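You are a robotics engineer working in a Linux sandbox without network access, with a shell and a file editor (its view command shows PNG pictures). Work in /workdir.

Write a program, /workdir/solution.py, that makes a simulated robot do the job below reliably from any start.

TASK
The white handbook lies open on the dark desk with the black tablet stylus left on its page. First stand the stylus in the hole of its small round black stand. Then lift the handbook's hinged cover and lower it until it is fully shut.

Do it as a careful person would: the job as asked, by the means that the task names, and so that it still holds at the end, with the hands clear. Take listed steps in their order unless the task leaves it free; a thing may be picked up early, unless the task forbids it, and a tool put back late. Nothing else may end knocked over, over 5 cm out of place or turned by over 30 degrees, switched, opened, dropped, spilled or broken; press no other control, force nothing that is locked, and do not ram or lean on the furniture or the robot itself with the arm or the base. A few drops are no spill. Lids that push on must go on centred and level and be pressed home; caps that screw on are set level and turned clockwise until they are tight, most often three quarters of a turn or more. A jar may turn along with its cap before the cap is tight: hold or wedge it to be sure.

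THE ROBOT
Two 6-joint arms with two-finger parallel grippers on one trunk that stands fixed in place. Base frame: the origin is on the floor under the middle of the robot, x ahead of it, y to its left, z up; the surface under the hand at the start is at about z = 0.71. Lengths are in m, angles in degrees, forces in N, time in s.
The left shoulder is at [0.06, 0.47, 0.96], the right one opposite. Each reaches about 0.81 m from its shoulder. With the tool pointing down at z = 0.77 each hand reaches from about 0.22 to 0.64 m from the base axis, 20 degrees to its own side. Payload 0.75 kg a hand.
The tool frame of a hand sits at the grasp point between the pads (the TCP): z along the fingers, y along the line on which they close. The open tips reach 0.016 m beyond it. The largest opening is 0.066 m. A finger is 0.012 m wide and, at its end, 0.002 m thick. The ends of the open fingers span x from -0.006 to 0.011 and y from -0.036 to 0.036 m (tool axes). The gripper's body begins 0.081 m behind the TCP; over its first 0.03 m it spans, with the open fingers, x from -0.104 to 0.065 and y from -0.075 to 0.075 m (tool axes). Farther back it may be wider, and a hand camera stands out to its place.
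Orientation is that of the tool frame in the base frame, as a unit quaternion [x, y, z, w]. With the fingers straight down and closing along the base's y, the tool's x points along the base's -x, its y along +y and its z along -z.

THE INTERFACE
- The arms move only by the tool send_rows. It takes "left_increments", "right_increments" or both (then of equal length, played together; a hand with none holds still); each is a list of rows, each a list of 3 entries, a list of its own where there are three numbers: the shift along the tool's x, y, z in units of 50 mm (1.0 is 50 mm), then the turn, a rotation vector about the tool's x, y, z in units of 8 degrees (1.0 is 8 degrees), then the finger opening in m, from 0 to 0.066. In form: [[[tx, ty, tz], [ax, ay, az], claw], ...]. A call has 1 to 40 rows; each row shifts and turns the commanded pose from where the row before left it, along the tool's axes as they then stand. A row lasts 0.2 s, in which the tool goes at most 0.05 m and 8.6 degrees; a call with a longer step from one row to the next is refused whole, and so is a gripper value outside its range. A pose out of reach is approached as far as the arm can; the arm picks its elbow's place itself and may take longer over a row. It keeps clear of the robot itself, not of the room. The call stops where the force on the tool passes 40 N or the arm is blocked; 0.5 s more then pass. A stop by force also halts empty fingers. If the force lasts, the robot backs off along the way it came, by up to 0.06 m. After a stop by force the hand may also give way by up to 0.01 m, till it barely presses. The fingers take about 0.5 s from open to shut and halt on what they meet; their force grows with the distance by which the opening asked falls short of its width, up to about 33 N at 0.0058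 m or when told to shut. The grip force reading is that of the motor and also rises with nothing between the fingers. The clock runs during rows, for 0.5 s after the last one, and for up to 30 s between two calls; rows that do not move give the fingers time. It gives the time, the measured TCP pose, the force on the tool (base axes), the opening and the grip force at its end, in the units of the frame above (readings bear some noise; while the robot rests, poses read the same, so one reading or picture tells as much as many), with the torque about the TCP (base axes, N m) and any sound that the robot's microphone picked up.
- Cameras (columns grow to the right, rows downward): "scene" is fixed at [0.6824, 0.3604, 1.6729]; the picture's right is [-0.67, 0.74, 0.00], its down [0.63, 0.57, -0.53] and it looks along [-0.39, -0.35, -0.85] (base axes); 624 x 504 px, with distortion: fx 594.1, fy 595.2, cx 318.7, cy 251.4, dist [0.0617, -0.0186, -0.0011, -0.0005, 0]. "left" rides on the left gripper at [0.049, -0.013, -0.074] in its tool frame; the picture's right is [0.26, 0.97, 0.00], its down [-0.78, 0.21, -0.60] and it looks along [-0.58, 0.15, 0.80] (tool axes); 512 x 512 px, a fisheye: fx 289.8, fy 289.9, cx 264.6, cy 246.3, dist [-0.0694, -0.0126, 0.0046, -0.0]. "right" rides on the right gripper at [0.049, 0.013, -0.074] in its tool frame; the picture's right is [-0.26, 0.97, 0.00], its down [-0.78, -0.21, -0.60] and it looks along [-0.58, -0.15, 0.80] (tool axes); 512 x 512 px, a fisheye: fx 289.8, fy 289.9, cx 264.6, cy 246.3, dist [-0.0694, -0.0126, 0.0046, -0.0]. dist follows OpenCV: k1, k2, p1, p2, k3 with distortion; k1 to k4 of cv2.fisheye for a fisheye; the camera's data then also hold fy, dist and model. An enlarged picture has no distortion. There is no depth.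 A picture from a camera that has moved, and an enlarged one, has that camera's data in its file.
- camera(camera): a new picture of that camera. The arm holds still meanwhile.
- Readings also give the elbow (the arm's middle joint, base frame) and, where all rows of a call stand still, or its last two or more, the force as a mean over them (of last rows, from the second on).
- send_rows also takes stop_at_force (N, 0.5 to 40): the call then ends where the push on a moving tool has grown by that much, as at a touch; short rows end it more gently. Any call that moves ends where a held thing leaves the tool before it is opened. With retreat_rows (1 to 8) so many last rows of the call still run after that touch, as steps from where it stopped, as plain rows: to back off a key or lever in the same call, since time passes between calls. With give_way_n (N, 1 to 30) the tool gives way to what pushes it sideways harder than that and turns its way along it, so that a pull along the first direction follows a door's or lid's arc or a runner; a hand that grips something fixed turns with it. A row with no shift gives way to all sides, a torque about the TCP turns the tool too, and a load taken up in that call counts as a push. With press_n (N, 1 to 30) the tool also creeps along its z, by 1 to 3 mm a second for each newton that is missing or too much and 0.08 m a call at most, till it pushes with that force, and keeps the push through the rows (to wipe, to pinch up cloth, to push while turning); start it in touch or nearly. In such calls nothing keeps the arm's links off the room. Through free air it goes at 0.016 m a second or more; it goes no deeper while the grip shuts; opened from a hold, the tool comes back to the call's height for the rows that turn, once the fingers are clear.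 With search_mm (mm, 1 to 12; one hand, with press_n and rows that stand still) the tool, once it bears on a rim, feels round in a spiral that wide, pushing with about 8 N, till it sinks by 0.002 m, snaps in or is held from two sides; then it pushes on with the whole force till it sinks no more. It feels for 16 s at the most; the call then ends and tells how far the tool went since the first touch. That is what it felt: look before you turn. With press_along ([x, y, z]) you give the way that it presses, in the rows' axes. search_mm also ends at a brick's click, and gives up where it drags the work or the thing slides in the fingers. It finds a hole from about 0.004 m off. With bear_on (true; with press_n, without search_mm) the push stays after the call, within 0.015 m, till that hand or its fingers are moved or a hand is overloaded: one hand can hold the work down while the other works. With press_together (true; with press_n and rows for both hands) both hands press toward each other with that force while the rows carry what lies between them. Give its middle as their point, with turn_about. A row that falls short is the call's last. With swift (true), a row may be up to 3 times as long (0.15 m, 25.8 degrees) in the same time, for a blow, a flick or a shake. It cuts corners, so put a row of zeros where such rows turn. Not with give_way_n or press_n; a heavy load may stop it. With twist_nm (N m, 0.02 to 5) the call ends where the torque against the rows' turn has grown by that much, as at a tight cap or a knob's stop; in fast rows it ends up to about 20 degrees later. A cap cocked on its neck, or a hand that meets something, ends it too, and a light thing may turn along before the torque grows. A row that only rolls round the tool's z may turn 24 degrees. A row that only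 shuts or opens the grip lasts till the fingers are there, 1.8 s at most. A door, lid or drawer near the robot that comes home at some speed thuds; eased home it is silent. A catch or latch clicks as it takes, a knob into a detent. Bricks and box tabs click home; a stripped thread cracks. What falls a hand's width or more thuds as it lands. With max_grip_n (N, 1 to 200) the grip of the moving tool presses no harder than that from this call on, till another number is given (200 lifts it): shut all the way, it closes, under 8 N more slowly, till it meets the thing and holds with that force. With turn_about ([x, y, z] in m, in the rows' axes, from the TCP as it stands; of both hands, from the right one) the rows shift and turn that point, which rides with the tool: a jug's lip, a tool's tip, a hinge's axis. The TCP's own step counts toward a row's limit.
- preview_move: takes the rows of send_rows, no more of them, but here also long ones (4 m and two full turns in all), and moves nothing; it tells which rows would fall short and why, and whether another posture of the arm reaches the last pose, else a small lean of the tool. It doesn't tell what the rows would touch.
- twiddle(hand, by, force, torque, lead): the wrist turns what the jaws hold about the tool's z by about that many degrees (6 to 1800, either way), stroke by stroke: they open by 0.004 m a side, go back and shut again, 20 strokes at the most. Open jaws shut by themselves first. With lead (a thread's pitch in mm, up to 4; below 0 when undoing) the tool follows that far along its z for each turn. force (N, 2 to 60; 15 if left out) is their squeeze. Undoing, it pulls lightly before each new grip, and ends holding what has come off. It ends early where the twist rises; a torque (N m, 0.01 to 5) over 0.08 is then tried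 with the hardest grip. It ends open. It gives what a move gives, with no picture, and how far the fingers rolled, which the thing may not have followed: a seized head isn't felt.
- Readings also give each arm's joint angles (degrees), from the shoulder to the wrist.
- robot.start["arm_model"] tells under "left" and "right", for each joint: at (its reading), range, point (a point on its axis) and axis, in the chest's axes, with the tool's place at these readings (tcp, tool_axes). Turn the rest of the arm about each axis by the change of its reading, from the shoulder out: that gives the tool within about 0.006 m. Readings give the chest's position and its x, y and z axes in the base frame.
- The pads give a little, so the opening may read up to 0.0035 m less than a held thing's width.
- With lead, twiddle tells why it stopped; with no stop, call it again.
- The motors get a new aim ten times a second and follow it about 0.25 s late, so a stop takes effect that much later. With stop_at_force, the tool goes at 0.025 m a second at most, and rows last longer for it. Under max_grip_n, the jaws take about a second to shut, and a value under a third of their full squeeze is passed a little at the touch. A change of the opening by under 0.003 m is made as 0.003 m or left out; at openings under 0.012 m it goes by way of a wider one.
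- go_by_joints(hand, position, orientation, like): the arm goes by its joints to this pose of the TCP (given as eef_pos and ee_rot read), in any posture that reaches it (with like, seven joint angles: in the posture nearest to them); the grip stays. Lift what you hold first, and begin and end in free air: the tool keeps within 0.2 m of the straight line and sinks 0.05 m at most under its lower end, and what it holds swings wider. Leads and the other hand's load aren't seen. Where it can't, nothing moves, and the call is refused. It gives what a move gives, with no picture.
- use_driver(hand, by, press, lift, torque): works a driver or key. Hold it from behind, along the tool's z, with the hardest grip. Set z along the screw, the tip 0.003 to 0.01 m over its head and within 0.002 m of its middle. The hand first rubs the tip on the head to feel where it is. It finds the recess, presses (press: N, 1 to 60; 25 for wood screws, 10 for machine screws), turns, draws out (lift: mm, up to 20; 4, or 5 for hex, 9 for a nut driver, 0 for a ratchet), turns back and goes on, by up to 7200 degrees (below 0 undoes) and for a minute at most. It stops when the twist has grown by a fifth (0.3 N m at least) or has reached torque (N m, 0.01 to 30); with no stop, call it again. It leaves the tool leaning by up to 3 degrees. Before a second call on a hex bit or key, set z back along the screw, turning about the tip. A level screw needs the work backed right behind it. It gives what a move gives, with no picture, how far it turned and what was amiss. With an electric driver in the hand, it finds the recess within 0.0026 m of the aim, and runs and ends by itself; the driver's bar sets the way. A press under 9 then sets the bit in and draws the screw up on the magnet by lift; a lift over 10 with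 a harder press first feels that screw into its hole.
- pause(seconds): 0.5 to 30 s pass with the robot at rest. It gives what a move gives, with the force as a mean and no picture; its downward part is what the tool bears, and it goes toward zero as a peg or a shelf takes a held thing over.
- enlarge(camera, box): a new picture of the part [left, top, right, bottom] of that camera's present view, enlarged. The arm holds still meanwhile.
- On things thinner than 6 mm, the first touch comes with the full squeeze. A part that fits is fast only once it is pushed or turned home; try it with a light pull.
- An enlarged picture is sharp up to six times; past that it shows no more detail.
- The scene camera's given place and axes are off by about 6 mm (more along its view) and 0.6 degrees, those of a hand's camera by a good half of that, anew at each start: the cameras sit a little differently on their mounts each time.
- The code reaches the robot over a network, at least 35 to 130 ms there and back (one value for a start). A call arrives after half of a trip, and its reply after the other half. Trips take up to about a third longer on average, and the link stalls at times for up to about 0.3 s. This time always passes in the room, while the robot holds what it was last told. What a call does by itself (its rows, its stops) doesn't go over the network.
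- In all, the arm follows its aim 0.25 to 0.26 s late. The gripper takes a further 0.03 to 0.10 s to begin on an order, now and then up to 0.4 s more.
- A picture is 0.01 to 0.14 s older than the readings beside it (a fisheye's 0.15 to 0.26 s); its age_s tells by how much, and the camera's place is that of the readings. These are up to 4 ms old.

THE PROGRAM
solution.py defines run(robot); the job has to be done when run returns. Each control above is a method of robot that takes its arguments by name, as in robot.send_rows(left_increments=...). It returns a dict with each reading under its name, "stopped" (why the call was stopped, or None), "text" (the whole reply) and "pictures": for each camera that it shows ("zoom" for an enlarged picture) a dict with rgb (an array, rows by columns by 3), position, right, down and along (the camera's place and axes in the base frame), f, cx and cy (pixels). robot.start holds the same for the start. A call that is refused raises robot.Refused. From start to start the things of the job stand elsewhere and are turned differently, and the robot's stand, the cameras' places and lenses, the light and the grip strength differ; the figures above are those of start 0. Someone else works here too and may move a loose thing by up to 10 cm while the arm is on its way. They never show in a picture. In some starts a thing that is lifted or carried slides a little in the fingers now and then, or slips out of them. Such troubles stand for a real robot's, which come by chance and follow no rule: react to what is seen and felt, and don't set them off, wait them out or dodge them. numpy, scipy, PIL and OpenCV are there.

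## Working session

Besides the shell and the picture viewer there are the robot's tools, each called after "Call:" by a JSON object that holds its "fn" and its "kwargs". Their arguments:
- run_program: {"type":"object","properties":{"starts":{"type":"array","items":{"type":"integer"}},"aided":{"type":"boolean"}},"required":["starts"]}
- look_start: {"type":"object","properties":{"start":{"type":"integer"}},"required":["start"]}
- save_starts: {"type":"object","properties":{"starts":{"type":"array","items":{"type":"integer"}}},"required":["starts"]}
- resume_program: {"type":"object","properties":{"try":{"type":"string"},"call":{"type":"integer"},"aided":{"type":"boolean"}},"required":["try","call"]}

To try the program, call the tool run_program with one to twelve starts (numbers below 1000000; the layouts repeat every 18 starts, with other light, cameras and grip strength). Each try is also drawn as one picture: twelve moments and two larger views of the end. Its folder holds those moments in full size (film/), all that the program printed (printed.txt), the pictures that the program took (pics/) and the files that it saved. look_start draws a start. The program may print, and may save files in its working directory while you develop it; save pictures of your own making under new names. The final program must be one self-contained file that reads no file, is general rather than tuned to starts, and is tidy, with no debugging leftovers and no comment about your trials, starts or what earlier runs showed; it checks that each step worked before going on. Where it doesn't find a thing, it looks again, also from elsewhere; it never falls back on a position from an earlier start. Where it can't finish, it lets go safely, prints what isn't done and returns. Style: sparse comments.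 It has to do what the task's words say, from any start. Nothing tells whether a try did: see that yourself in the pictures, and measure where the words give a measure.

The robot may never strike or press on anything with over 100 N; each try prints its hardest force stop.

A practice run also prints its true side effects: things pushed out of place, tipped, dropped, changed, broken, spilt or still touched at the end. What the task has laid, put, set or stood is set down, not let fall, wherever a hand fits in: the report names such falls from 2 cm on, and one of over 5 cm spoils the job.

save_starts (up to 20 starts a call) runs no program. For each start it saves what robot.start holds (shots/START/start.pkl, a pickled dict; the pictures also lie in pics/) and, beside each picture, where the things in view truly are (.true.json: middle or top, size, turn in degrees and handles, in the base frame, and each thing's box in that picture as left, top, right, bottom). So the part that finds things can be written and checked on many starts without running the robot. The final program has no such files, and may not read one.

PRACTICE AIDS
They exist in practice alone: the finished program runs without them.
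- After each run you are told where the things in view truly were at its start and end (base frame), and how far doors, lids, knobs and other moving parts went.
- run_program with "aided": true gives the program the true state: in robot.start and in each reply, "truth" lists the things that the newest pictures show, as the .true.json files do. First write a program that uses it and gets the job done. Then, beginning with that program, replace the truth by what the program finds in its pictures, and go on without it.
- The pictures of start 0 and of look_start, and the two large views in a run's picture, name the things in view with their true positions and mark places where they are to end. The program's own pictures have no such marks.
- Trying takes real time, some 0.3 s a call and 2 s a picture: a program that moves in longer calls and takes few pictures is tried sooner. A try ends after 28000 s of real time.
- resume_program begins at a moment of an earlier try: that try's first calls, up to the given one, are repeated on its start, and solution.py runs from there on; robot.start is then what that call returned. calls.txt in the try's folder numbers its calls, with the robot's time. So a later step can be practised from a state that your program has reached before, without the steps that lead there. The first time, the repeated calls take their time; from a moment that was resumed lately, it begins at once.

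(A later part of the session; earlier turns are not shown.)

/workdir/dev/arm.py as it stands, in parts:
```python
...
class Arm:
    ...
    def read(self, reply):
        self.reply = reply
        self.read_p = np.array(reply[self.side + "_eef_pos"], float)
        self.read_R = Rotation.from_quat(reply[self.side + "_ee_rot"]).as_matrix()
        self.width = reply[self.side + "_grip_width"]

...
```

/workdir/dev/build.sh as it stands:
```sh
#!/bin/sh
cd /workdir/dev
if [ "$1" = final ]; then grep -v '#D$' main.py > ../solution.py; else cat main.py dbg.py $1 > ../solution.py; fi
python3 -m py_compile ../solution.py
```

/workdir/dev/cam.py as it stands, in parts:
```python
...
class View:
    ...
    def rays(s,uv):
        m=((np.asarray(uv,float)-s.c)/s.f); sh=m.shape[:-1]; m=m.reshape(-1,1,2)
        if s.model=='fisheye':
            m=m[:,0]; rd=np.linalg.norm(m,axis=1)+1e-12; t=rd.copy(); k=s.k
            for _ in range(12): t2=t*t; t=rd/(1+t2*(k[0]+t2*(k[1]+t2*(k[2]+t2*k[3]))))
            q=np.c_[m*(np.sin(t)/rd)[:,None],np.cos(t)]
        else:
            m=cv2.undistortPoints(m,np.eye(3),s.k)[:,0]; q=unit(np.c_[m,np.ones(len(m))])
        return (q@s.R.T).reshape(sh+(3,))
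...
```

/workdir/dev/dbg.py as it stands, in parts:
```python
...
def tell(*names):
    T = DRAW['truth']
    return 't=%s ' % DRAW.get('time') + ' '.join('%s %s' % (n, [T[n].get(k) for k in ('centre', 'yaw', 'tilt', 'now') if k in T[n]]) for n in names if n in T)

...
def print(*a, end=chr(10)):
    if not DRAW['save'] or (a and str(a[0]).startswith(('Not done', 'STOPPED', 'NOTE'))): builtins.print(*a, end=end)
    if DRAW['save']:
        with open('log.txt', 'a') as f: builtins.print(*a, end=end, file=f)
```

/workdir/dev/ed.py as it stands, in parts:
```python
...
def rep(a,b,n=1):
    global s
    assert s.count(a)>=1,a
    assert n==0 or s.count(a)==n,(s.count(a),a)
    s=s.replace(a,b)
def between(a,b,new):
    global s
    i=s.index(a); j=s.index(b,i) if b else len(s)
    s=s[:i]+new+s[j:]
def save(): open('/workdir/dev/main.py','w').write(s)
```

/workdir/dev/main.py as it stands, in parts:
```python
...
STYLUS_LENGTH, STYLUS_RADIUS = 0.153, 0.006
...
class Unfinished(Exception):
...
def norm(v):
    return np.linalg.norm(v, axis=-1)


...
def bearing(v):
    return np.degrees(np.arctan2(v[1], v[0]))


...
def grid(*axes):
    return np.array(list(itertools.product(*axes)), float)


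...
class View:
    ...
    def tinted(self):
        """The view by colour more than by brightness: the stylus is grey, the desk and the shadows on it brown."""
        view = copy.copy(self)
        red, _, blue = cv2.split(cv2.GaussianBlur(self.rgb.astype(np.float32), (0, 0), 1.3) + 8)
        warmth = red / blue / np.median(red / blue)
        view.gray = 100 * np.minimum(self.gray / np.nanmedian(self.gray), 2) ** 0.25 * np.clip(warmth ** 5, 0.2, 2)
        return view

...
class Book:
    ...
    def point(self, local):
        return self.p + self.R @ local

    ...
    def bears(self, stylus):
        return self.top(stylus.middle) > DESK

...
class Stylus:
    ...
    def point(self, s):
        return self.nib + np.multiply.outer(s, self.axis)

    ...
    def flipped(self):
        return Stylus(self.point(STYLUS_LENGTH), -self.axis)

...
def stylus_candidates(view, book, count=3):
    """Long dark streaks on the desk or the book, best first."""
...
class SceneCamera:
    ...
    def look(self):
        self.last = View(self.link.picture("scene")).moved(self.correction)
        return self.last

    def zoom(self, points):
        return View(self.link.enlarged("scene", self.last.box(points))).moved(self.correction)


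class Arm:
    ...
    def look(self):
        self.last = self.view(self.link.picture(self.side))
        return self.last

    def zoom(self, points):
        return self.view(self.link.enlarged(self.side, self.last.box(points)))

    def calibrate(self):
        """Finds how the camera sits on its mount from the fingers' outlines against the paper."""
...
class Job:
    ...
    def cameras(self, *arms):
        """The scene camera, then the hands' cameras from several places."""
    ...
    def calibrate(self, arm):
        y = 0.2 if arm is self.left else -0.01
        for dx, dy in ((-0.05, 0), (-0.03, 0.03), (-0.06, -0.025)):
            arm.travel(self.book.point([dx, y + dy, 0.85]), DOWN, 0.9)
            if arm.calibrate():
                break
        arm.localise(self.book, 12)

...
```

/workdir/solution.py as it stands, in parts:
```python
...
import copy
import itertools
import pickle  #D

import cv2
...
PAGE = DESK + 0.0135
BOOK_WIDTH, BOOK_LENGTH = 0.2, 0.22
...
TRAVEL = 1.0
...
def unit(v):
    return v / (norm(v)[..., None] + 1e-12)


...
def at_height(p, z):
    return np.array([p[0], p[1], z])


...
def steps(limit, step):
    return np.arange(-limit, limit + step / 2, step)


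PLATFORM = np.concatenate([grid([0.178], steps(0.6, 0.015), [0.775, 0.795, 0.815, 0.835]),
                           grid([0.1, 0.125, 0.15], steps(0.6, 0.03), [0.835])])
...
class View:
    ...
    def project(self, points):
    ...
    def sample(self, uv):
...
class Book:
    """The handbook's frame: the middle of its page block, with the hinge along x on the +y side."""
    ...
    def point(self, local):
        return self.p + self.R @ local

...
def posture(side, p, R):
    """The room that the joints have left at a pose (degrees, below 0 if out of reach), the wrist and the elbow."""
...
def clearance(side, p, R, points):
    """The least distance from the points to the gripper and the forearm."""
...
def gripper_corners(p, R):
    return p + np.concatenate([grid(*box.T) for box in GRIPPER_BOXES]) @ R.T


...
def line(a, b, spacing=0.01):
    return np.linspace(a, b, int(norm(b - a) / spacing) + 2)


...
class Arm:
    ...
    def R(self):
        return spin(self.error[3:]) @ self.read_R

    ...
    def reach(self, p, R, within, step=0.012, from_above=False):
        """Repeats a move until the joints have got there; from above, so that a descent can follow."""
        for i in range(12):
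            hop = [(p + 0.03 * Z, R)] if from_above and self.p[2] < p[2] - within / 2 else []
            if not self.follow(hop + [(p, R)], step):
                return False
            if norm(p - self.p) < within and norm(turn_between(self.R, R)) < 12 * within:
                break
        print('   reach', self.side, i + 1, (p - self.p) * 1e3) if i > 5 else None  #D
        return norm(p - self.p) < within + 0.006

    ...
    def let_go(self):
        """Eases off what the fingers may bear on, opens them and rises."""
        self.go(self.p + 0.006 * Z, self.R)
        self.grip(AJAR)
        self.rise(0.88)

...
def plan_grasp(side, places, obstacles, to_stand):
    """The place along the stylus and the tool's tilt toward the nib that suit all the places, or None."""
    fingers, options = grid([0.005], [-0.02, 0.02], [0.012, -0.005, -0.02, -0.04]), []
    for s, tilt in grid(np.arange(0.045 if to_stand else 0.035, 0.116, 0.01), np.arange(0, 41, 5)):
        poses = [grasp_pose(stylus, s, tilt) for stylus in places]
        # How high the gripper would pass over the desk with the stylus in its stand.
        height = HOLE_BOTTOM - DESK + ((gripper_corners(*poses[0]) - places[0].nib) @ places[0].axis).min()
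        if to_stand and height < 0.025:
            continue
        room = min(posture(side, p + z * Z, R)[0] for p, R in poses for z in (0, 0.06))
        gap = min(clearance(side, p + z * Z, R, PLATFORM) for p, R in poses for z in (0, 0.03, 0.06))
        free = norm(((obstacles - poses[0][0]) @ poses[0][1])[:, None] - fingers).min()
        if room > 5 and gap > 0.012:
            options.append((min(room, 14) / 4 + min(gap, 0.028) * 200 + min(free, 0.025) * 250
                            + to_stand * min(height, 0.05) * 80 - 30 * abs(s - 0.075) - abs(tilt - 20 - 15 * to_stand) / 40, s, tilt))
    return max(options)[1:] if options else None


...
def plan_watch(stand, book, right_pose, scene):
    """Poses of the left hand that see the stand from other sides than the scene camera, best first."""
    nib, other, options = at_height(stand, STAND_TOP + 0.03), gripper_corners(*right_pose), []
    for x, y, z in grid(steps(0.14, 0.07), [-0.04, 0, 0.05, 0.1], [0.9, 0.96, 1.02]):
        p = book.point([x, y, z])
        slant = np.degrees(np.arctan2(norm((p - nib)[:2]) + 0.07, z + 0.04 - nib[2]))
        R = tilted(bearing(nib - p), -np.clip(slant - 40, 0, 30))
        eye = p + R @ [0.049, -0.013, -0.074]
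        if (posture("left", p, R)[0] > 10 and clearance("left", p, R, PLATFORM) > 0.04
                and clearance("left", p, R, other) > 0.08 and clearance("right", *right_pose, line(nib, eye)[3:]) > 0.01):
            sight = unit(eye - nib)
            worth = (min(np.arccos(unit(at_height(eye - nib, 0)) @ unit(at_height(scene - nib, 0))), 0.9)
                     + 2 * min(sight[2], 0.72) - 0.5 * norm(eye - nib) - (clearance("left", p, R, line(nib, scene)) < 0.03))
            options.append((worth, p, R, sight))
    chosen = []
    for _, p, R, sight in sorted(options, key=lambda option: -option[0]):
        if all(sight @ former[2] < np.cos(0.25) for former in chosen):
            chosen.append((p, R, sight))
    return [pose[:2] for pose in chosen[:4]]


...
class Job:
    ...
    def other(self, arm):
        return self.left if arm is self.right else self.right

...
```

```bash
cd /workdir && sed -n 860,1300p dev/main.py
```

```text
            options.append((min(room, 12) / 4 + min(gap, 0.035) * 200 - 10 * abs(x) - abs(yaw) / 40, x, yaw, room, gap))
    for _, x, yaw, room, gap in sorted(options, reverse=True):
        other = gripper_corners(*bearing_pose(book, "right", x, yaw, *WAIT))
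        for left_x in sorted(steps(0.075, 0.015), key=abs):
            poses = [bearing_pose(book, "left", left_x, 0, *at) for at in LIFT[::4] + [(75, 0.192)]]
            if (abs(left_x - x) > 0.07 and clearance("left", *poses[-1], other) > 0.025
                    and all(posture("left", *pose)[0] > 5 and clearance("left", *pose, PLATFORM) > 0.025 for pose in poses)):
                print('   cover plan', round(left_x, 3), round(x, 3), yaw, 'room', round(room), 'gap', round(gap, 3))  #D
                return (left_x, 0), (x, yaw)
    return None


# ---------------------------------------------------------------- the job

class Job:
    def __init__(self, robot):
        link = Link(robot)
        self.scene, self.left, self.right = SceneCamera(link), Arm(link, "left"), Arm(link, "right")
        self.book, self.stand = Book(0.4, 0, 0), None

    def other(self, arm):
        return self.left if arm is self.right else self.right

    def cameras(self, *arms):
        """The scene camera, then the hands' cameras from several places."""
        yield self.scene
        for arm in arms:
            for x, y, R in LOOKOUTS[arm.side]:
                p, other = self.book.point([x, y, TRAVEL]), self.other(arm)
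                if posture(arm.side, p, R)[0] > 5 and clearance(arm.side, p, R, gripper_corners(other.p, other.R)) > 0.05:
                    arm.travel(p, R)
                    arm.localise(self.book, 6)
                    yield arm
            arm.park()
        yield self.scene

    def park(self):
        self.left.park()
        self.right.park()

    def find_book(self):
        for camera in self.cameras(self.right, self.left):
            view = camera.look()
            guess = search_book(view, self.book.p, 0.16)
            x, (seen,) = fit(lambda x: [(view.moved(x), Book(*guess + x[6:]).outline())], np.zeros(9),
                             camera.doubt + [0.05, 0.05, 10], (10, 6, 4, 2, 2), 0.2)
            print('book', (guess + x[6:]) * [1e3, 1e3, 1], seen.reshape(6, -1).sum(1), tell('handbook'))  #D
            if (seen.reshape(6, -1).sum(1) >= 10).sum() >= 3:
                camera.correct(x)
                self.book = Book(*guess + x[6:])
                return
        raise Unfinished("the handbook is not to be seen")

    def empty_stand(self, camera):
        for guess in stand_candidates(camera.look(), self.book):
            stand = fit_stand(camera.zoom(guess + grid(*[[-0.05, 0.05]] * 2, [0, 0.03])), guess, 0.008)
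            if stand is not None:
                return at_height(stand, DESK)
        return None

    def find_stand(self):
        for camera in self.cameras(self.left):
            stand = self.empty_stand(camera)
            if stand is not None:
                self.stand = stand
                print('stand', self.stand * 1e3, tell('pen stand'))  #D
                return True
        return False

    def stand_has_moved(self):
        """Whether the stand no longer shows at its place, and shows empty at another."""
        shifts = grid(steps(0.012, 0.001), steps(0.012, 0.001), [0])
        for camera in (self.left, self.scene):
            camera.look()
            view = camera.zoom(self.stand + grid(*[[-0.05, 0.05]] * 2, [0, 0.03]))
            print('   still there', round(stand_scores(view, self.stand, shifts).max(), 2))  #D
            if stand_scores(view, self.stand, shifts).max() > 1.4:
                return False
        return any(stand is not None and norm(stand - self.stand) > 0.015
                   for stand in map(self.empty_stand, (self.left, self.scene)))

    def find_stylus(self):
        for camera in self.cameras(self.right, self.left):
            view = camera.look()
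            guesses = [*stylus_candidates(view, self.book), *stylus_candidates(view.tinted(), self.book)]
            for guess in sorted(guesses, key=self.book.bears, reverse=True):
                around = guess.point(np.array([-0.03, STYLUS_LENGTH + 0.03]))[:, None] + grid(*[[-0.015, 0.015]] * 2, [0])
                view, match = camera.zoom(around.reshape(-1, 3)), fit_on_paper if self.book.bears(guess) else fit_on_desk
                stylus, quality = max(match(view, guess), match(view, guess.flipped()), key=lambda result: result[1])
                if quality > 1:
                    print('stylus', stylus.middle * 1e3, round(bearing(-stylus.axis)), tell('stylus'))  #D
                    return stylus
        raise Unfinished("the stylus is not to be seen")

    def calibrate(self, arm):
        y = 0.2 if arm is self.left else -0.01
        for dx, dy in ((-0.05, 0), (-0.03, 0.03), (-0.06, -0.025)):
            arm.travel(self.book.point([dx, y + dy, 0.85]), DOWN, 0.9)
            if arm.calibrate():
                break
        arm.localise(self.book, 12)

    def sight(self, arm, guess):
        """Corrects the hand's pose and the lying stylus from close by. None if the stylus is not there."""
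        if not self.book.bears(guess):
            arm.localise(self.book, 2)
            x, score = align_stylus(arm.last.tinted(), guess, Z, (0.008, 0.014, 5), 0.15)
            draw([(arm.last, guess.moved(x).outline(arm.last))], [np.ones(99, bool)])  #D
            print('   desk sight', x[:3] * 1e3, np.degrees(x[3:]), round(score, 2), 'p', arm.p * 1e3, tell('stylus'))  #D
            return guess.moved(x) if score > 0.56 else None
        view, book = arm.look(), self.book.outline()

        def model(x):
            return [(view.moved(x), book), (view.moved(x), guess.moved(x[6:]).outline(view.moved(x)))]

        fits = [fit(model, np.r_[np.zeros(6), start], arm.doubt + lying_sigma(guess), (10, 7, 5, 3, 2, 2), 0.1)
                for start in (align_stylus(view, guess, Z, (0.008, 0.014, 4), 0.8)[0], np.zeros(6))]
        x, (_, seen) = max(fits, key=lambda result: result[1][1].mean())
        print('   sight', x[:3] * 1e3, np.degrees(x[3:6]), x[6:9] * 1e3, np.degrees(x[9:]), [round(f[1][1].mean(), 2) for f in fits], 'p', arm.p * 1e3, tell('stylus'))  #D
        if seen.mean() < 0.35:
            return None
        arm.correct(x)
        return guess.moved(x[6:])

    def pick(self, arm, stylus, s, tilt):
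        """Grips the stylus and lifts it a little. Returns it in the tool frame, or None."""
        p, R = grasp_pose(stylus, s, tilt)
        arm.opening = AJAR
        arm.travel(p + 0.06 * Z, R, 0.89)
        arm.localise(self.book, 6)
        for height, within in ((0.035, 0.004), (0.016, 0.002)):
            stylus = self.sight(arm, stylus) if arm.reach(p + height * Z, R, within, from_above=True) else None
            if stylus is None:
                return None
            p, R = grasp_pose(stylus, s, tilt)
        arm.reach(p + 0.009 * Z, R, 0.0015, from_above=True)
        # On the dark desk the height is less certain, so the fingers go a little lower.
        if not arm.sink(p if self.book.bears(stylus) else p - 0.003 * Z, R):
            print('   touched', (arm.p - p) * 1e3)  #D
            arm.reach(at_height(p, arm.p[2] + 0.0015), R, 0.001, from_above=True)
        stylus = self.sight(arm, stylus)
        if stylus is None:
            return None
        miss = grasp_pose(stylus, s, tilt)[0] - arm.p
        print('   miss', miss * 1e3)  #D
        if abs(miss @ arm.R[:, 1]) > 0.007 or miss[2] < -0.003 and self.book.bears(stylus):
            return None
        held = stylus.seen_from(arm.p, arm.R)
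        if not arm.grip(0.0):
            arm.grip(0.0)
        if 0.007 < arm.width < 0.014:
            arm.go(arm.p + 0.05 * Z, R, 0.01)
        print('   gripped', arm.width, tell('stylus'))  #D
        if not arm.holds():
            return None
        axis = unit(held.axis * [1, 0, 1])
        return Stylus(held.point(s) * [1, 0, 1] - s * axis, axis)

    def obstacles(self, stylus):
        """Points of the stand, and of the book if the stylus lies beside it."""
        stand = self.stand + grid(steps(0.018, 0.009), steps(0.018, 0.009), [0.01, 0.03])
        page = self.book.p + grid(steps(BOOK_WIDTH / 2, 0.01), steps(BOOK_LENGTH / 2, 0.01), [PAGE]) @ self.book.R.T
        return stand if self.book.bears(stylus) else np.concatenate([stand, page])

    def resting_place(self, yaw=0):
        axis = self.book.R @ rot(Z, yaw) @ -X
        return Stylus(self.book.point([0, -0.03, PAGE + STYLUS_RADIUS]) - STYLUS_LENGTH / 2 * axis, axis)

    def lay(self, arm, place, grasp):
        """Lays the stylus down, if the hand still holds it, and lets go."""
        p, R = grasp_pose(place, *grasp)
        if arm.holds():
            self.other(arm).park()
            arm.travel(p + 0.06 * Z, R, max(arm.p[2], 0.85))
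            arm.localise(self.book, 6)
            arm.reach(p + 0.012 * Z, R, 0.003, from_above=True)
            arm.sink(p - 0.008 * Z, R)
        arm.let_go()

    def fetch(self, stylus):
        """Lays a stylus that is hard to see, or awkward for the right hand, on the middle of the page."""
        arms = (self.left, self.right) if stylus.middle[1] > 0 else (self.right, self.left)
        for place, arm in itertools.product(map(self.resting_place, (0, 70, -70)), arms):
            for lying, laid in ((stylus, place), (stylus.flipped(), place.flipped())):
                grasp = plan_grasp(arm.side, [lying, laid], self.obstacles(stylus), False)
                if grasp is None:
                    continue
                self.other(arm).park()
                if self.pick(arm, lying, *grasp):
                    self.lay(arm, laid, grasp)
                else:
                    arm.let_go()
                return
        raise Unfinished("the stylus is out of reach")

    def watch(self, poses, held, reach, lean):
        """Measures the held stylus against the stand with the scene camera and the left hand's, or gives None."""
        left, right, sightings, best = self.left, self.right, [], (0.0032, None)
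        stations = STATIONS[STATIONS < min(-held.nib @ held.axis - 0.008, 0.055)]
        for i, pose in enumerate([None] + poses):
            if pose is None:
                self.scene.look()
            else:
                if norm(pose[0] - left.p) > 0.04:
                    left.travel(*pose, min(pose[0][2], left.p[2]))
                left.localise(self.book, 6)
            guess = held.carried(right.p, right.R)
            around = self.stand + grid(*[[-0.05, 0.05]] * 2, [-0.01, guess.point(0.07)[2] - DESK])
            view = centred_on_stand((left if pose else self.scene).zoom(around), self.stand, 0.03)
            if view is None:
                continue
            stylus, seen = fit_upright(view, guess, stations, reach, lean)
            if seen.mean() < 0.45 and (pose is None or seen[:, :6].sum() < 8):
                continue
            sighting = (view.p - right.p) @ right.R, stylus.seen_from(right.p, right.R), seen
            for n in range(1, len(sightings) + 1):
                for former in itertools.combinations(sightings, n):
                    measured, doubt = triangulate(held, [*former, sighting], Z @ right.R)
                    best = min(best, (doubt, measured), key=lambda result: result[0])
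            if best[0] < 0.0018:
                poses.insert(0, poses.pop(i - 1))
                break
            sightings.append(sighting)
        return best[1]

    def aim(self, held, R, poses):
        """Brings the nib over the hole. Returns the stylus in the tool frame, or None if that failed."""
        arm = self.right
        for i, height in enumerate((0.036, 0.026, 0.026, 0.026, 0.026)):
            if arm.holds():
                arm.reach(*upright_pose(held, at_height(self.stand, STAND_TOP + height), R), 0.003, from_above=True)
            former, held = held, self.watch(poses, held, *((0.014, 6) if i else (0.03, 14))) if arm.holds() else None
            if held is None:
                break
            stylus = held.carried(arm.p, arm.R)
            print('aim', (stylus.nib - self.stand) * 1e3, np.degrees(stylus.axis[:2]), 'middle', (stylus.middle - self.stand) * 1e3, tell('stylus', 'pen stand'))  #D
            if (i and norm((arm.R @ (held.nib - former.nib))[:2]) < 0.003
                    and norm((stylus.nib - self.stand)[:2]) < 0.005 and norm(stylus.axis[:2]) < 0.06):
                return held
        return None

    def insert(self, held):
        """Sets the held stylus into the hole. True if its nib went down to the bottom."""
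        arm = self.right
        for _ in range(3):
            R = plan_insertion(held, self.stand)
            if R is None:
                return False
            above = upright_pose(held, at_height(self.stand, STAND_TOP + 0.05), R)
            self.left.park()
            arm.travel(*above, above[0][2])
            if not arm.holds():
                return False
            arm.localise(self.book, 8)
            aimed = self.aim(held, R, plan_watch(self.stand, self.book, above, self.scene.last.p))
            if not arm.holds():
                return False
            if aimed is not None:
                held = aimed
                arm.reach(*upright_pose(held, at_height(self.stand, STAND_TOP + 0.008), R), 0.002, from_above=True)
                arm.sink(*upright_pose(held, at_height(self.stand, HOLE_BOTTOM - 0.008), R))
                print('sunk', (held.carried(arm.p, arm.R).nib - self.stand) * 1e3, arm.width, tell('stylus', 'pen stand'))  #D
                at_bottom = held.carried(arm.p, arm.R).nib[2] < HOLE_BOTTOM + 0.013
                if not arm.holds() or at_bottom and not self.stand_has_moved():
                    return True
            arm.rise(above[0][2] + 0.02)
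            self.find_stand()
        return False

    def release(self):
        """Lets go of the standing stylus and draws the fingers back along themselves."""
        arm = self.right
        arm.go(arm.p + 0.006 * Z, arm.R)
        arm.grip(0.05)
        arm.go(arm.p - 0.06 * arm.R[:, 2] + 0.02 * Z, arm.R, 0.01)
        print('released', tell('stylus', 'pen stand'))  #D

    def stands(self):
        """Whether two looks show the stylus upright at the stand."""
        upright, count = Stylus(at_height(self.stand, HOLE_BOTTOM), Z), 0
        for camera in self.cameras(self.left):
            camera.look()
            view = camera.zoom(self.stand + grid(*[[-0.035, 0.035]] * 2, [0, 0.175]))
            count += fit_upright(view, upright, STATIONS[STATIONS > 0.03], 0.018, 9)[1].mean() > 0.45
            if count == 2:
                return True
        return False

    def stand_stylus(self):
        self.calibrate(self.left)
        self.left.park()
        self.calibrate(self.right)
        for _ in range(10):
            self.park()
            self.find_book()
            if not self.find_stand():
                raise Unfinished("the stand is not to be seen")
            stylus = self.find_stylus()
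            self.left.park()
            grasp = plan_grasp("right", [stylus], self.obstacles(stylus), True) if self.book.bears(stylus) else None
            print('grasp', grasp)  #D
            if grasp is None:
                self.fetch(stylus)
                continue
            held = self.pick(self.right, stylus, *grasp)
            if held is None:
                self.right.let_go()
                continue
            try:
                if self.insert(held):
                    self.release()
            finally:
                if self.right.opening == 0:
                    self.lay(self.right, self.resting_place(), grasp)
            self.park()
            if self.stands():
                return
        raise Unfinished("the stylus could not be stood")

    def cover_state(self, camera):
        view = camera.look()
        gap = view.pixels(0.006, at_height(self.book.p, PAGE))
        cover, spine = view.score(self.book.cover(), gap, 0.4), view.score(self.book.spine(), gap, 0.4)
        page = view.score(self.book.page().reshape(3, -1, 3, 3), gap, 0.4)
        face = view.sample(view.project(self.book.p + grid(steps(0.08, 0.005), steps(0.09, 0.005), [PAGE]) @ self.book.R.T))
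        printed = (face < 0.6 * np.percentile(np.nan_to_num(face), 90)).mean()
        print('cover', round(cover, 2), round(spine, 2), page * 10, round(printed, 2), tell('handbook cover'))  #D
        if cover > 0.5:
            return "open"
        return "shut" if spine > 0.5 and page.min() > 0.4 and printed > 0.35 else "unclear"

    def swing_cover(self):
        """The left hand lifts the cover over the upright, the right one takes it and eases it down."""
        left, right, book = self.left, self.right, self.book
        plan = plan_cover(book, self.stand)
        if plan is None:
            raise Unfinished("there is no room to shut the cover")
        places = dict(zip((left, right), plan))

        def pose(arm, angle, radius=0.197):
            return bearing_pose(book, arm.side, *places[arm], angle, radius)

        def learn(arm, p, R):
            there = arm.localise(book, 8) and arm.reach(p, R, 0.004, 0.02) and arm.localise(book, 2)
            return arm.error if there else None

        # The open book is the only landmark, so the errors at both ends of each way are taken beforehand.
        left.opening = right.opening = OPEN
        left.travel(*pose(left, 115))
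        left_high = learn(left, *pose(left, 115))
        p, R = pose(left, *LIFT[0])
        outside = p - 0.06 * R[:, 2]
        left.travel(outside + 0.06 * Z, R)
        left_low = learn(left, outside, R)
        right.travel(*pose(right, 25))
        right_low = learn(right, *pose(right, 10))
        right.follow([pose(right, 30), pose(right, 55), pose(right, *WAIT)])
        right_high = learn(right, *pose(right, *WAIT))
        if any(error is None for error in (left_high, left_low, right_low, right_high)):
            return
        if not left.localise(book, 2) or norm(left.error[:3] - left_low[:3]) > 0.008:
            return
        if not all(left.reach(p - back * R[:, 2], R, 0.004, 0.008) for back in (0.04, 0.02, 0)):
            return
        for angle, radius in LIFT[1:]:
            left.error = left_high + (left_low - left_high) * np.interp(angle, [115, 178], [0, 1])
            left.reach(*pose(left, angle, radius), 0.006, 0.008)
            print('lift', angle, (pose(left, angle, radius)[0] - left.p) * 1e3, tell('handbook cover'))  #D
        if self.cover_state(self.scene) == "open":
            return
        for arm, angle in ((left, 83), (left, 78), (right, 67), (left, 73)):
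            arm.reach(*pose(arm, angle), 0.004, 0.005)
            print('over', arm.side, angle, tell('handbook cover'))  #D
        left.go(*pose(left, 105, 0.24))
        for angle, radius in LOWER:
            right.error = right_low + (right_high - right_low) * np.interp(angle, [10, WAIT[0]], [0, 1])
            right.reach(*pose(right, angle, radius), *((0.006, 0.008) if angle > 8 else (0.002, 0.003)))
            print('lower', angle, (pose(right, angle, radius)[0] - right.p) * 1e3, tell('handbook cover'))  #D

    def shut_cover(self):
        for attempt in range(4):
            self.park()
            state = "unclear"
            for camera in self.cameras(self.left):
                state = self.cover_state(camera)
                if state != "unclear":
                    break
            if state == "shut":
                return
            if attempt < 3:
                self.find_book()
                self.swing_cover()
        raise Unfinished("the cover is not shut")


def run(robot):
    job = Job(robot)
    undone = "the stylus is not in its stand and the handbook is not shut"
    try:
        job.find_book()
        job.stand_stylus()
        undone = "the handbook is not shut"
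        job.shut_cover()
        undone = "the stylus is not in its stand"
        if not job.stands():
            raise Unfinished("it was not seen there at the end")
    except (Unfinished, robot.Refused) as trouble:
        print(f"Not done: {undone} ({trouble}).")
    job.park()
```

```bash
cd /workdir/dev && cp main.py main_024.py && cat ed.py && cat dbg.py && cat > e_final.py <<'EOF'
exec(open('/workdir/dev/ed.py').read())
between('''    def find_stylus(self):''', '''    def calibrate(self, arm):''', '''    def match_stylus(self, camera, guess):
        around = guess.point(np.array([-0.03, STYLUS_LENGTH + 0.03]))[:, None] + grid(*[[-0.015, 0.015]] * 2, [0])
        view, match = camera.zoom(around.reshape(-1, 3)), fit_on_paper if self.book.bears(guess) else fit_on_desk
        return max(match(view, guess), match(view, guess.flipped()), key=second)

    def find_stylus(self):
        """The lying stylus. A streak on the desk where a pick has already failed counts only if no other shows."""
        tried = []
        for camera in self.cameras(self.right, self.left):
            view, on_desk = camera.look(), []
            guesses = [*stylus_candidates(view, self.book), *stylus_candidates(view.tinted(), self.book)]
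            for guess in sorted(guesses, key=self.book.bears, reverse=True):
                stylus, quality = self.match_stylus(camera, guess)
                if quality > 1 and self.book.bears(guess):
                    print('stylus', stylus.middle * 1e3, round(bearing(-stylus.axis)), tell('stylus'))  #D
                    return stylus
                if quality > 1:
                    misses = sum(norm(stylus.middle - place) < 0.03 for place in self.missed)
                    (tried if misses else on_desk).append((stylus, quality - 0.1 * misses))
            if on_desk:
                print('stylus on desk', max(on_desk, key=second)[0].middle * 1e3, tell('stylus'))  #D
                return max(on_desk, key=second)[0]
        if not tried:
            raise Unfinished("the stylus is not to be seen")
        return max(tried, key=second)[0]

''')
save()
EOF
echo; grep -n "lambda" main.py | cut -c1-150
```

```text
s=open('/workdir/dev/main.py').read()
def rep(a,b,n=1):
    global s
    assert s.count(a)>=1,a
    assert n==0 or s.count(a)==n,(s.count(a),a)
    s=s.replace(a,b)
def between(a,b,new):
    global s
    i=s.index(a); j=s.index(b,i) if b else len(s)
    s=s[:i]+new+s[j:]
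def save(): open('/workdir/dev/main.py','w').write(s)


np.set_printoptions(suppress=True, linewidth=220, precision=1, legacy='1.25')
DRAW = {'on': True, 'n': 0, 'ims': [], 'save': True, 'truth': {}}
def draw(pairs, seen):
    if not DRAW['on']: return
    groups = {}
    for (v, o), ok in zip(pairs, seen):
        im = groups.setdefault(id(v.rgb), (255 * (v.rgb[..., ::-1] / 255.) ** 0.65).astype(np.uint8).copy())
        for i, u in enumerate(v.project(o[:, 0])):
            if np.abs(u).max() < 2000: cv2.circle(im, tuple(np.round(u * 16).astype(int).tolist()), 20, (0, 220, 0) if ok[i] else (0, 0, 255), -1, cv2.LINE_AA, 4)
    for im in groups.values():
        DRAW['n'] += 1
        if DRAW['save']: cv2.imwrite('fit%03d.jpg' % DRAW['n'], im)
        else: DRAW['ims'].append(im)
    if DRAW['save']: print('[%d]' % DRAW['n'], end='')
def heard(reply, old, args):
    for side in ('left', 'right'):
        k = side + '_eef_pos'
        if k not in reply: pass
        elif side + '_increments' not in args and norm(np.subtract(reply[k], old[k])) > 0.003: print('   drift', side, np.subtract(reply[k], old[k]) * 1e3, reply['time'])
    if reply.get('stopped'): print('STOPPED', reply['time'], reply['stopped'])
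    for k, v in reply.items():
        if any(w in k for w in ('sound', 'hear', 'short', 'micro')): print('NOTE', reply['time'], k, str(v)[:200])
    if 'truth' in reply: DRAW['truth'] = {t['name']: t for t in reply['truth']}
    DRAW['time'] = reply.get('time', DRAW.get('time'))
def tell(*names):
    T = DRAW['truth']
    return 't=%s ' % DRAW.get('time') + ' '.join('%s %s' % (n, [T[n].get(k) for k in ('centre', 'yaw', 'tilt', 'now') if k in T[n]]) for n in names if n in T)

import builtins
LOG = []
def print(*a, end=chr(10)):
    if not DRAW['save'] or (a and str(a[0]).startswith(('Not done', 'STOPPED', 'NOTE'))): builtins.print(*a, end=end)
    if DRAW['save']:
        with open('log.txt', 'a') as f: builtins.print(*a, end=end, file=f)

317:    yaw, scores = max(trials, key=lambda trial: trial[1].max())
399:    return max(trials, key=lambda trial: trial[1])
405:    x, (seen,) = fit(lambda x: [(view, start.moved(x).outline(view))], np.zeros(6),
451:    x, (seen,) = fit(lambda x: [(view, stand_outline(view, guess + x))], np.zeros(3),
471:    x, (seen,) = fit(lambda x: [(view, start.moved(x, about).outline(view, stations))], np.zeros(6),
741:        mount, (seen,) = fit(lambda x: [(view.moved(x), fingers)], np.r_[shift, 0, 0, 0],
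760:        x, (seen,) = fit(lambda x: [(view.moved(x), outline)], np.r_[0, 0, 0, turn],
829:    for _, p, R, sight in sorted(options, key=lambda option: -option[0]):
904:            x, (seen,) = fit(lambda x: [(view.moved(x), Book(*guess + x[6:]).outline())], np.zeros(9),
948:                stylus, quality = max(match(view, guess), match(view, guess.flipped()), key=lambda result: result[1])
977:        x, (_, seen) = max(fits, key=lambda result: result[1][1].mean())
1078:                    best = min(best, (doubt, measured), key=lambda result: result[0])
```

```bash
cd /workdir/dev && grep -v '#D$' main.py | awk 'length > 120 {print NR": "length": "$0}'; python3 -m pyflakes --version 2>&1 | head -1; python3 -m pycodestyle --version 2>&1 | head -1; ls /workdir; ls /workdir/runs 2>/dev/null | tail -5
```

```text
785: 134:                             + to_stand * min(height, 0.05) * 80 - 30 * abs(s - 0.075) - abs(tilt - 20 - 15 * to_stand) / 40, s, tilt))
810: 122:                 and clearance("left", p, R, other) > 0.08 and clearance("right", *right_pose, line(nib, eye)[3:]) > 0.01):
813: 124:                      + 2 * min(sight[2], 0.72) - 0.5 * norm(eye - nib) - (clearance("left", p, R, line(nib, scene)) < 0.03))
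853: 125:                     and all(posture("left", *pose)[0] > 5 and clearance("left", *pose, PLATFORM) > 0.025 for pose in poses)):
875: 122:                 if posture(arm.side, p, R)[0] > 5 and clearance(arm.side, p, R, gripper_corners(other.p, other.R)) > 0.05:
929: 122:                 around = guess.point(np.array([-0.03, STYLUS_LENGTH + 0.03]))[:, None] + grid(*[[-0.015, 0.015]] * 2, [0])
930: 121:                 view, match = camera.zoom(around.reshape(-1, 3)), fit_on_paper if self.book.bears(guess) else fit_on_desk
1156: 124:         face = view.sample(view.project(self.book.p + grid(steps(0.08, 0.005), steps(0.09, 0.005), [PAGE]) @ self.book.R.T))
python3.13: No module named pyflakes
python3.13: No module named pycodestyle
__pycache__
dev
pics
runs
shots
solution.py
start0
023_start30
024_start19
024_start20
024_start25
024_start27
```

```bash
cd /workdir/dev && python3 - <<'EOF'
exec(open('/workdir/dev/e_final.py').read())
exec(open('/workdir/dev/ed.py').read())
rep("import pickle  #D\n", "")
rep("import itertools\n", "import itertools\nfrom operator import itemgetter\n")
rep("key=second", "key=itemgetter(1)", 0)
rep("return max(trials, key=lambda trial: trial[1])", "return max(trials, key=itemgetter(1))")
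rep("key=lambda result: result[0])", "key=itemgetter(0))")
rep("sorted(options, key=lambda option: -option[0])", "sorted(options, key=itemgetter(0), reverse=True)")
rep("self.book, self.stand = Book(0.4, 0, 0), None", "self.book, self.stand, self.missed = Book(0.4, 0, 0), None, []")
rep("""                else:
                    arm.let_go()
                return
""", """                else:
                    self.missed.append(stylus.middle)
                    arm.let_go()
                return
""")
rep("""            options.append((min(room, 14) / 4 + min(gap, 0.028) * 200 + min(free, 0.025) * 250
                            + to_stand * min(height, 0.05) * 80 - 30 * abs(s - 0.075) - abs(tilt - 20 - 15 * to_stand) / 40, s, tilt))
""", """            margin = min(room, 14) / 4 + min(gap, 0.028) * 200 + min(free, 0.025) * 250
            strain = 30 * abs(s - 0.075) + abs(tilt - 20 - 15 * to_stand) / 40
            options.append((margin + to_stand * min(height, 0.05) * 80 - strain, s, tilt))
""")
between("""        if (posture("left", p, R)[0] > 10 and""", """    chosen = []""", """        if posture("left", p, R)[0] < 10 or clearance("left", p, R, PLATFORM) < 0.04:
            continue
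        if clearance("left", p, R, other) > 0.08 and clearance("right", *right_pose, line(nib, eye)[3:]) > 0.01:
            sight = unit(eye - nib)
            parallax = np.arccos(unit(at_height(eye - nib, 0)) @ unit(at_height(scene - nib, 0)))
            blocks = clearance("left", p, R, line(nib, scene)) < 0.03
            worth = min(parallax, 0.9) + 2 * min(sight[2], 0.72) - 0.5 * norm(eye - nib) - blocks
            options.append((worth, p, R, sight))
""")
rep("""- abs(yaw) / 40, x, yaw, room, gap))
    for _, x, yaw, room, gap in sorted""", """- abs(yaw) / 40, x, yaw))
    for _, x, yaw in sorted""")
rep("""            if (abs(left_x - x) > 0.07 and clearance("left", *poses[-1], other) > 0.025
                    and all(posture("left", *pose)[0] > 5 and clearance("left", *pose, PLATFORM) > 0.025 for pose in poses)):
                print('   cover plan', round(left_x, 3), round(x, 3), yaw, 'room', round(room), 'gap', round(gap, 3))  #D
""", """            fits = all(posture("left", *pose)[0] > 5 and clearance("left", *pose, PLATFORM) > 0.025 for pose in poses)
            if fits and abs(left_x - x) > 0.07 and clearance("left", *poses[-1], other) > 0.025:
                print('   cover plan', round(left_x, 3), round(x, 3), yaw)  #D
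""")
rep("""                p, other = self.book.point([x, y, TRAVEL]), self.other(arm)
                if posture(arm.side, p, R)[0] > 5 and clearance(arm.side, p, R, gripper_corners(other.p, other.R)) > 0.05:
""", """                p, other = self.book.point([x, y, TRAVEL]), gripper_corners(self.other(arm).p, self.other(arm).R)
                if posture(arm.side, p, R)[0] > 5 and clearance(arm.side, p, R, other) > 0.05:
""")
rep("""        face = view.sample(view.project(self.book.p + grid(steps(0.08, 0.005), steps(0.09, 0.005), [PAGE]) @ self.book.R.T))
""", """        face = view.sample(view.project(self.book.point(grid(steps(0.08, 0.005), steps(0.09, 0.005), [PAGE]))))
""")
rep("return self.p + self.R @ local", "return self.p + local @ self.R.T")
rep("page = self.book.p + grid(steps(BOOK_WIDTH / 2, 0.01), steps(BOOK_LENGTH / 2, 0.01), [PAGE]) @ self.book.R.T",
    "page = self.book.point(grid(steps(BOOK_WIDTH / 2, 0.01), steps(BOOK_LENGTH / 2, 0.01), [PAGE]))")
rep("        for i in range(12):\n            hop", "        for _ in range(12):\n            hop")
rep("print('   reach', self.side, i + 1, (p - self.p) * 1e3) if i > 5 else None  #D", "print('   reach', self.side, _ + 1, (p - self.p) * 1e3) if _ > 5 else None  #D")
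import re
s = re.sub(r"# -{20,} [a-z ]+\n\n", "", s)
save()
EOF
sh build.sh final; awk 'length > 120 {print NR": "length": "$0}' ../solution.py; wc -l ../solution.py; grep -n "#" ../solution.py; grep -n "print" ../solution.py
python3 - <<'EOF'
import ast,re
src=open('/workdir/solution.py').read()
t=ast.parse(src)
names=set()
for n in ast.walk(t):
    if isinstance(n,(ast.FunctionDef,ast.ClassDef)): names.add(n.name)
for n in t.body:
    if isinstance(n,ast.Assign):
        for x in ast.walk(n.targets[0]):
            if isinstance(x,ast.Name): names.add(x.id)
print('unused', [n for n in names if len(re.findall(r'\b'+n+r'\b',src))<2])
for f in ast.walk(t):
    if isinstance(f,ast.FunctionDef):
        st={x.id for x in ast.walk(f) if isinstance(x,ast.Name) and isinstance(x.ctx,ast.Store)}|{a.arg for a in f.args.args}
        ld={x.id for x in ast.walk(f) if isinstance(x,ast.Name) and isinstance(x.ctx,ast.Load)}
        if st-ld-{'_','self'}: print(f.name, st-ld-{'_','self'})
EOF
sh build.sh
```

```text
1243 ../solution.py
21:# Distances from the nib, and the radii there.
207:# An outline has one row for each point: the point, the way along the edge, the way to its bright side.
769:        # How high the gripper would pass over the desk with the stylus in its stand.
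820:# The cover's angle and the distance from the hinge at which a fingertip bears it.
981:        # On the dark desk the height is less certain, so the fingers go a little lower.
1184:        # The open book is the only landmark, so the errors at both ends of each way are taken beforehand.
1164:        printed = (face < 0.6 * np.percentile(np.nan_to_num(face), 90)).mean()
1167:        return "shut" if spine > 0.5 and page.min() > 0.4 and printed > 0.35 else "unclear"
1242:        print(f"Not done: {undone} ({trouble}).")
unused ['run']
```

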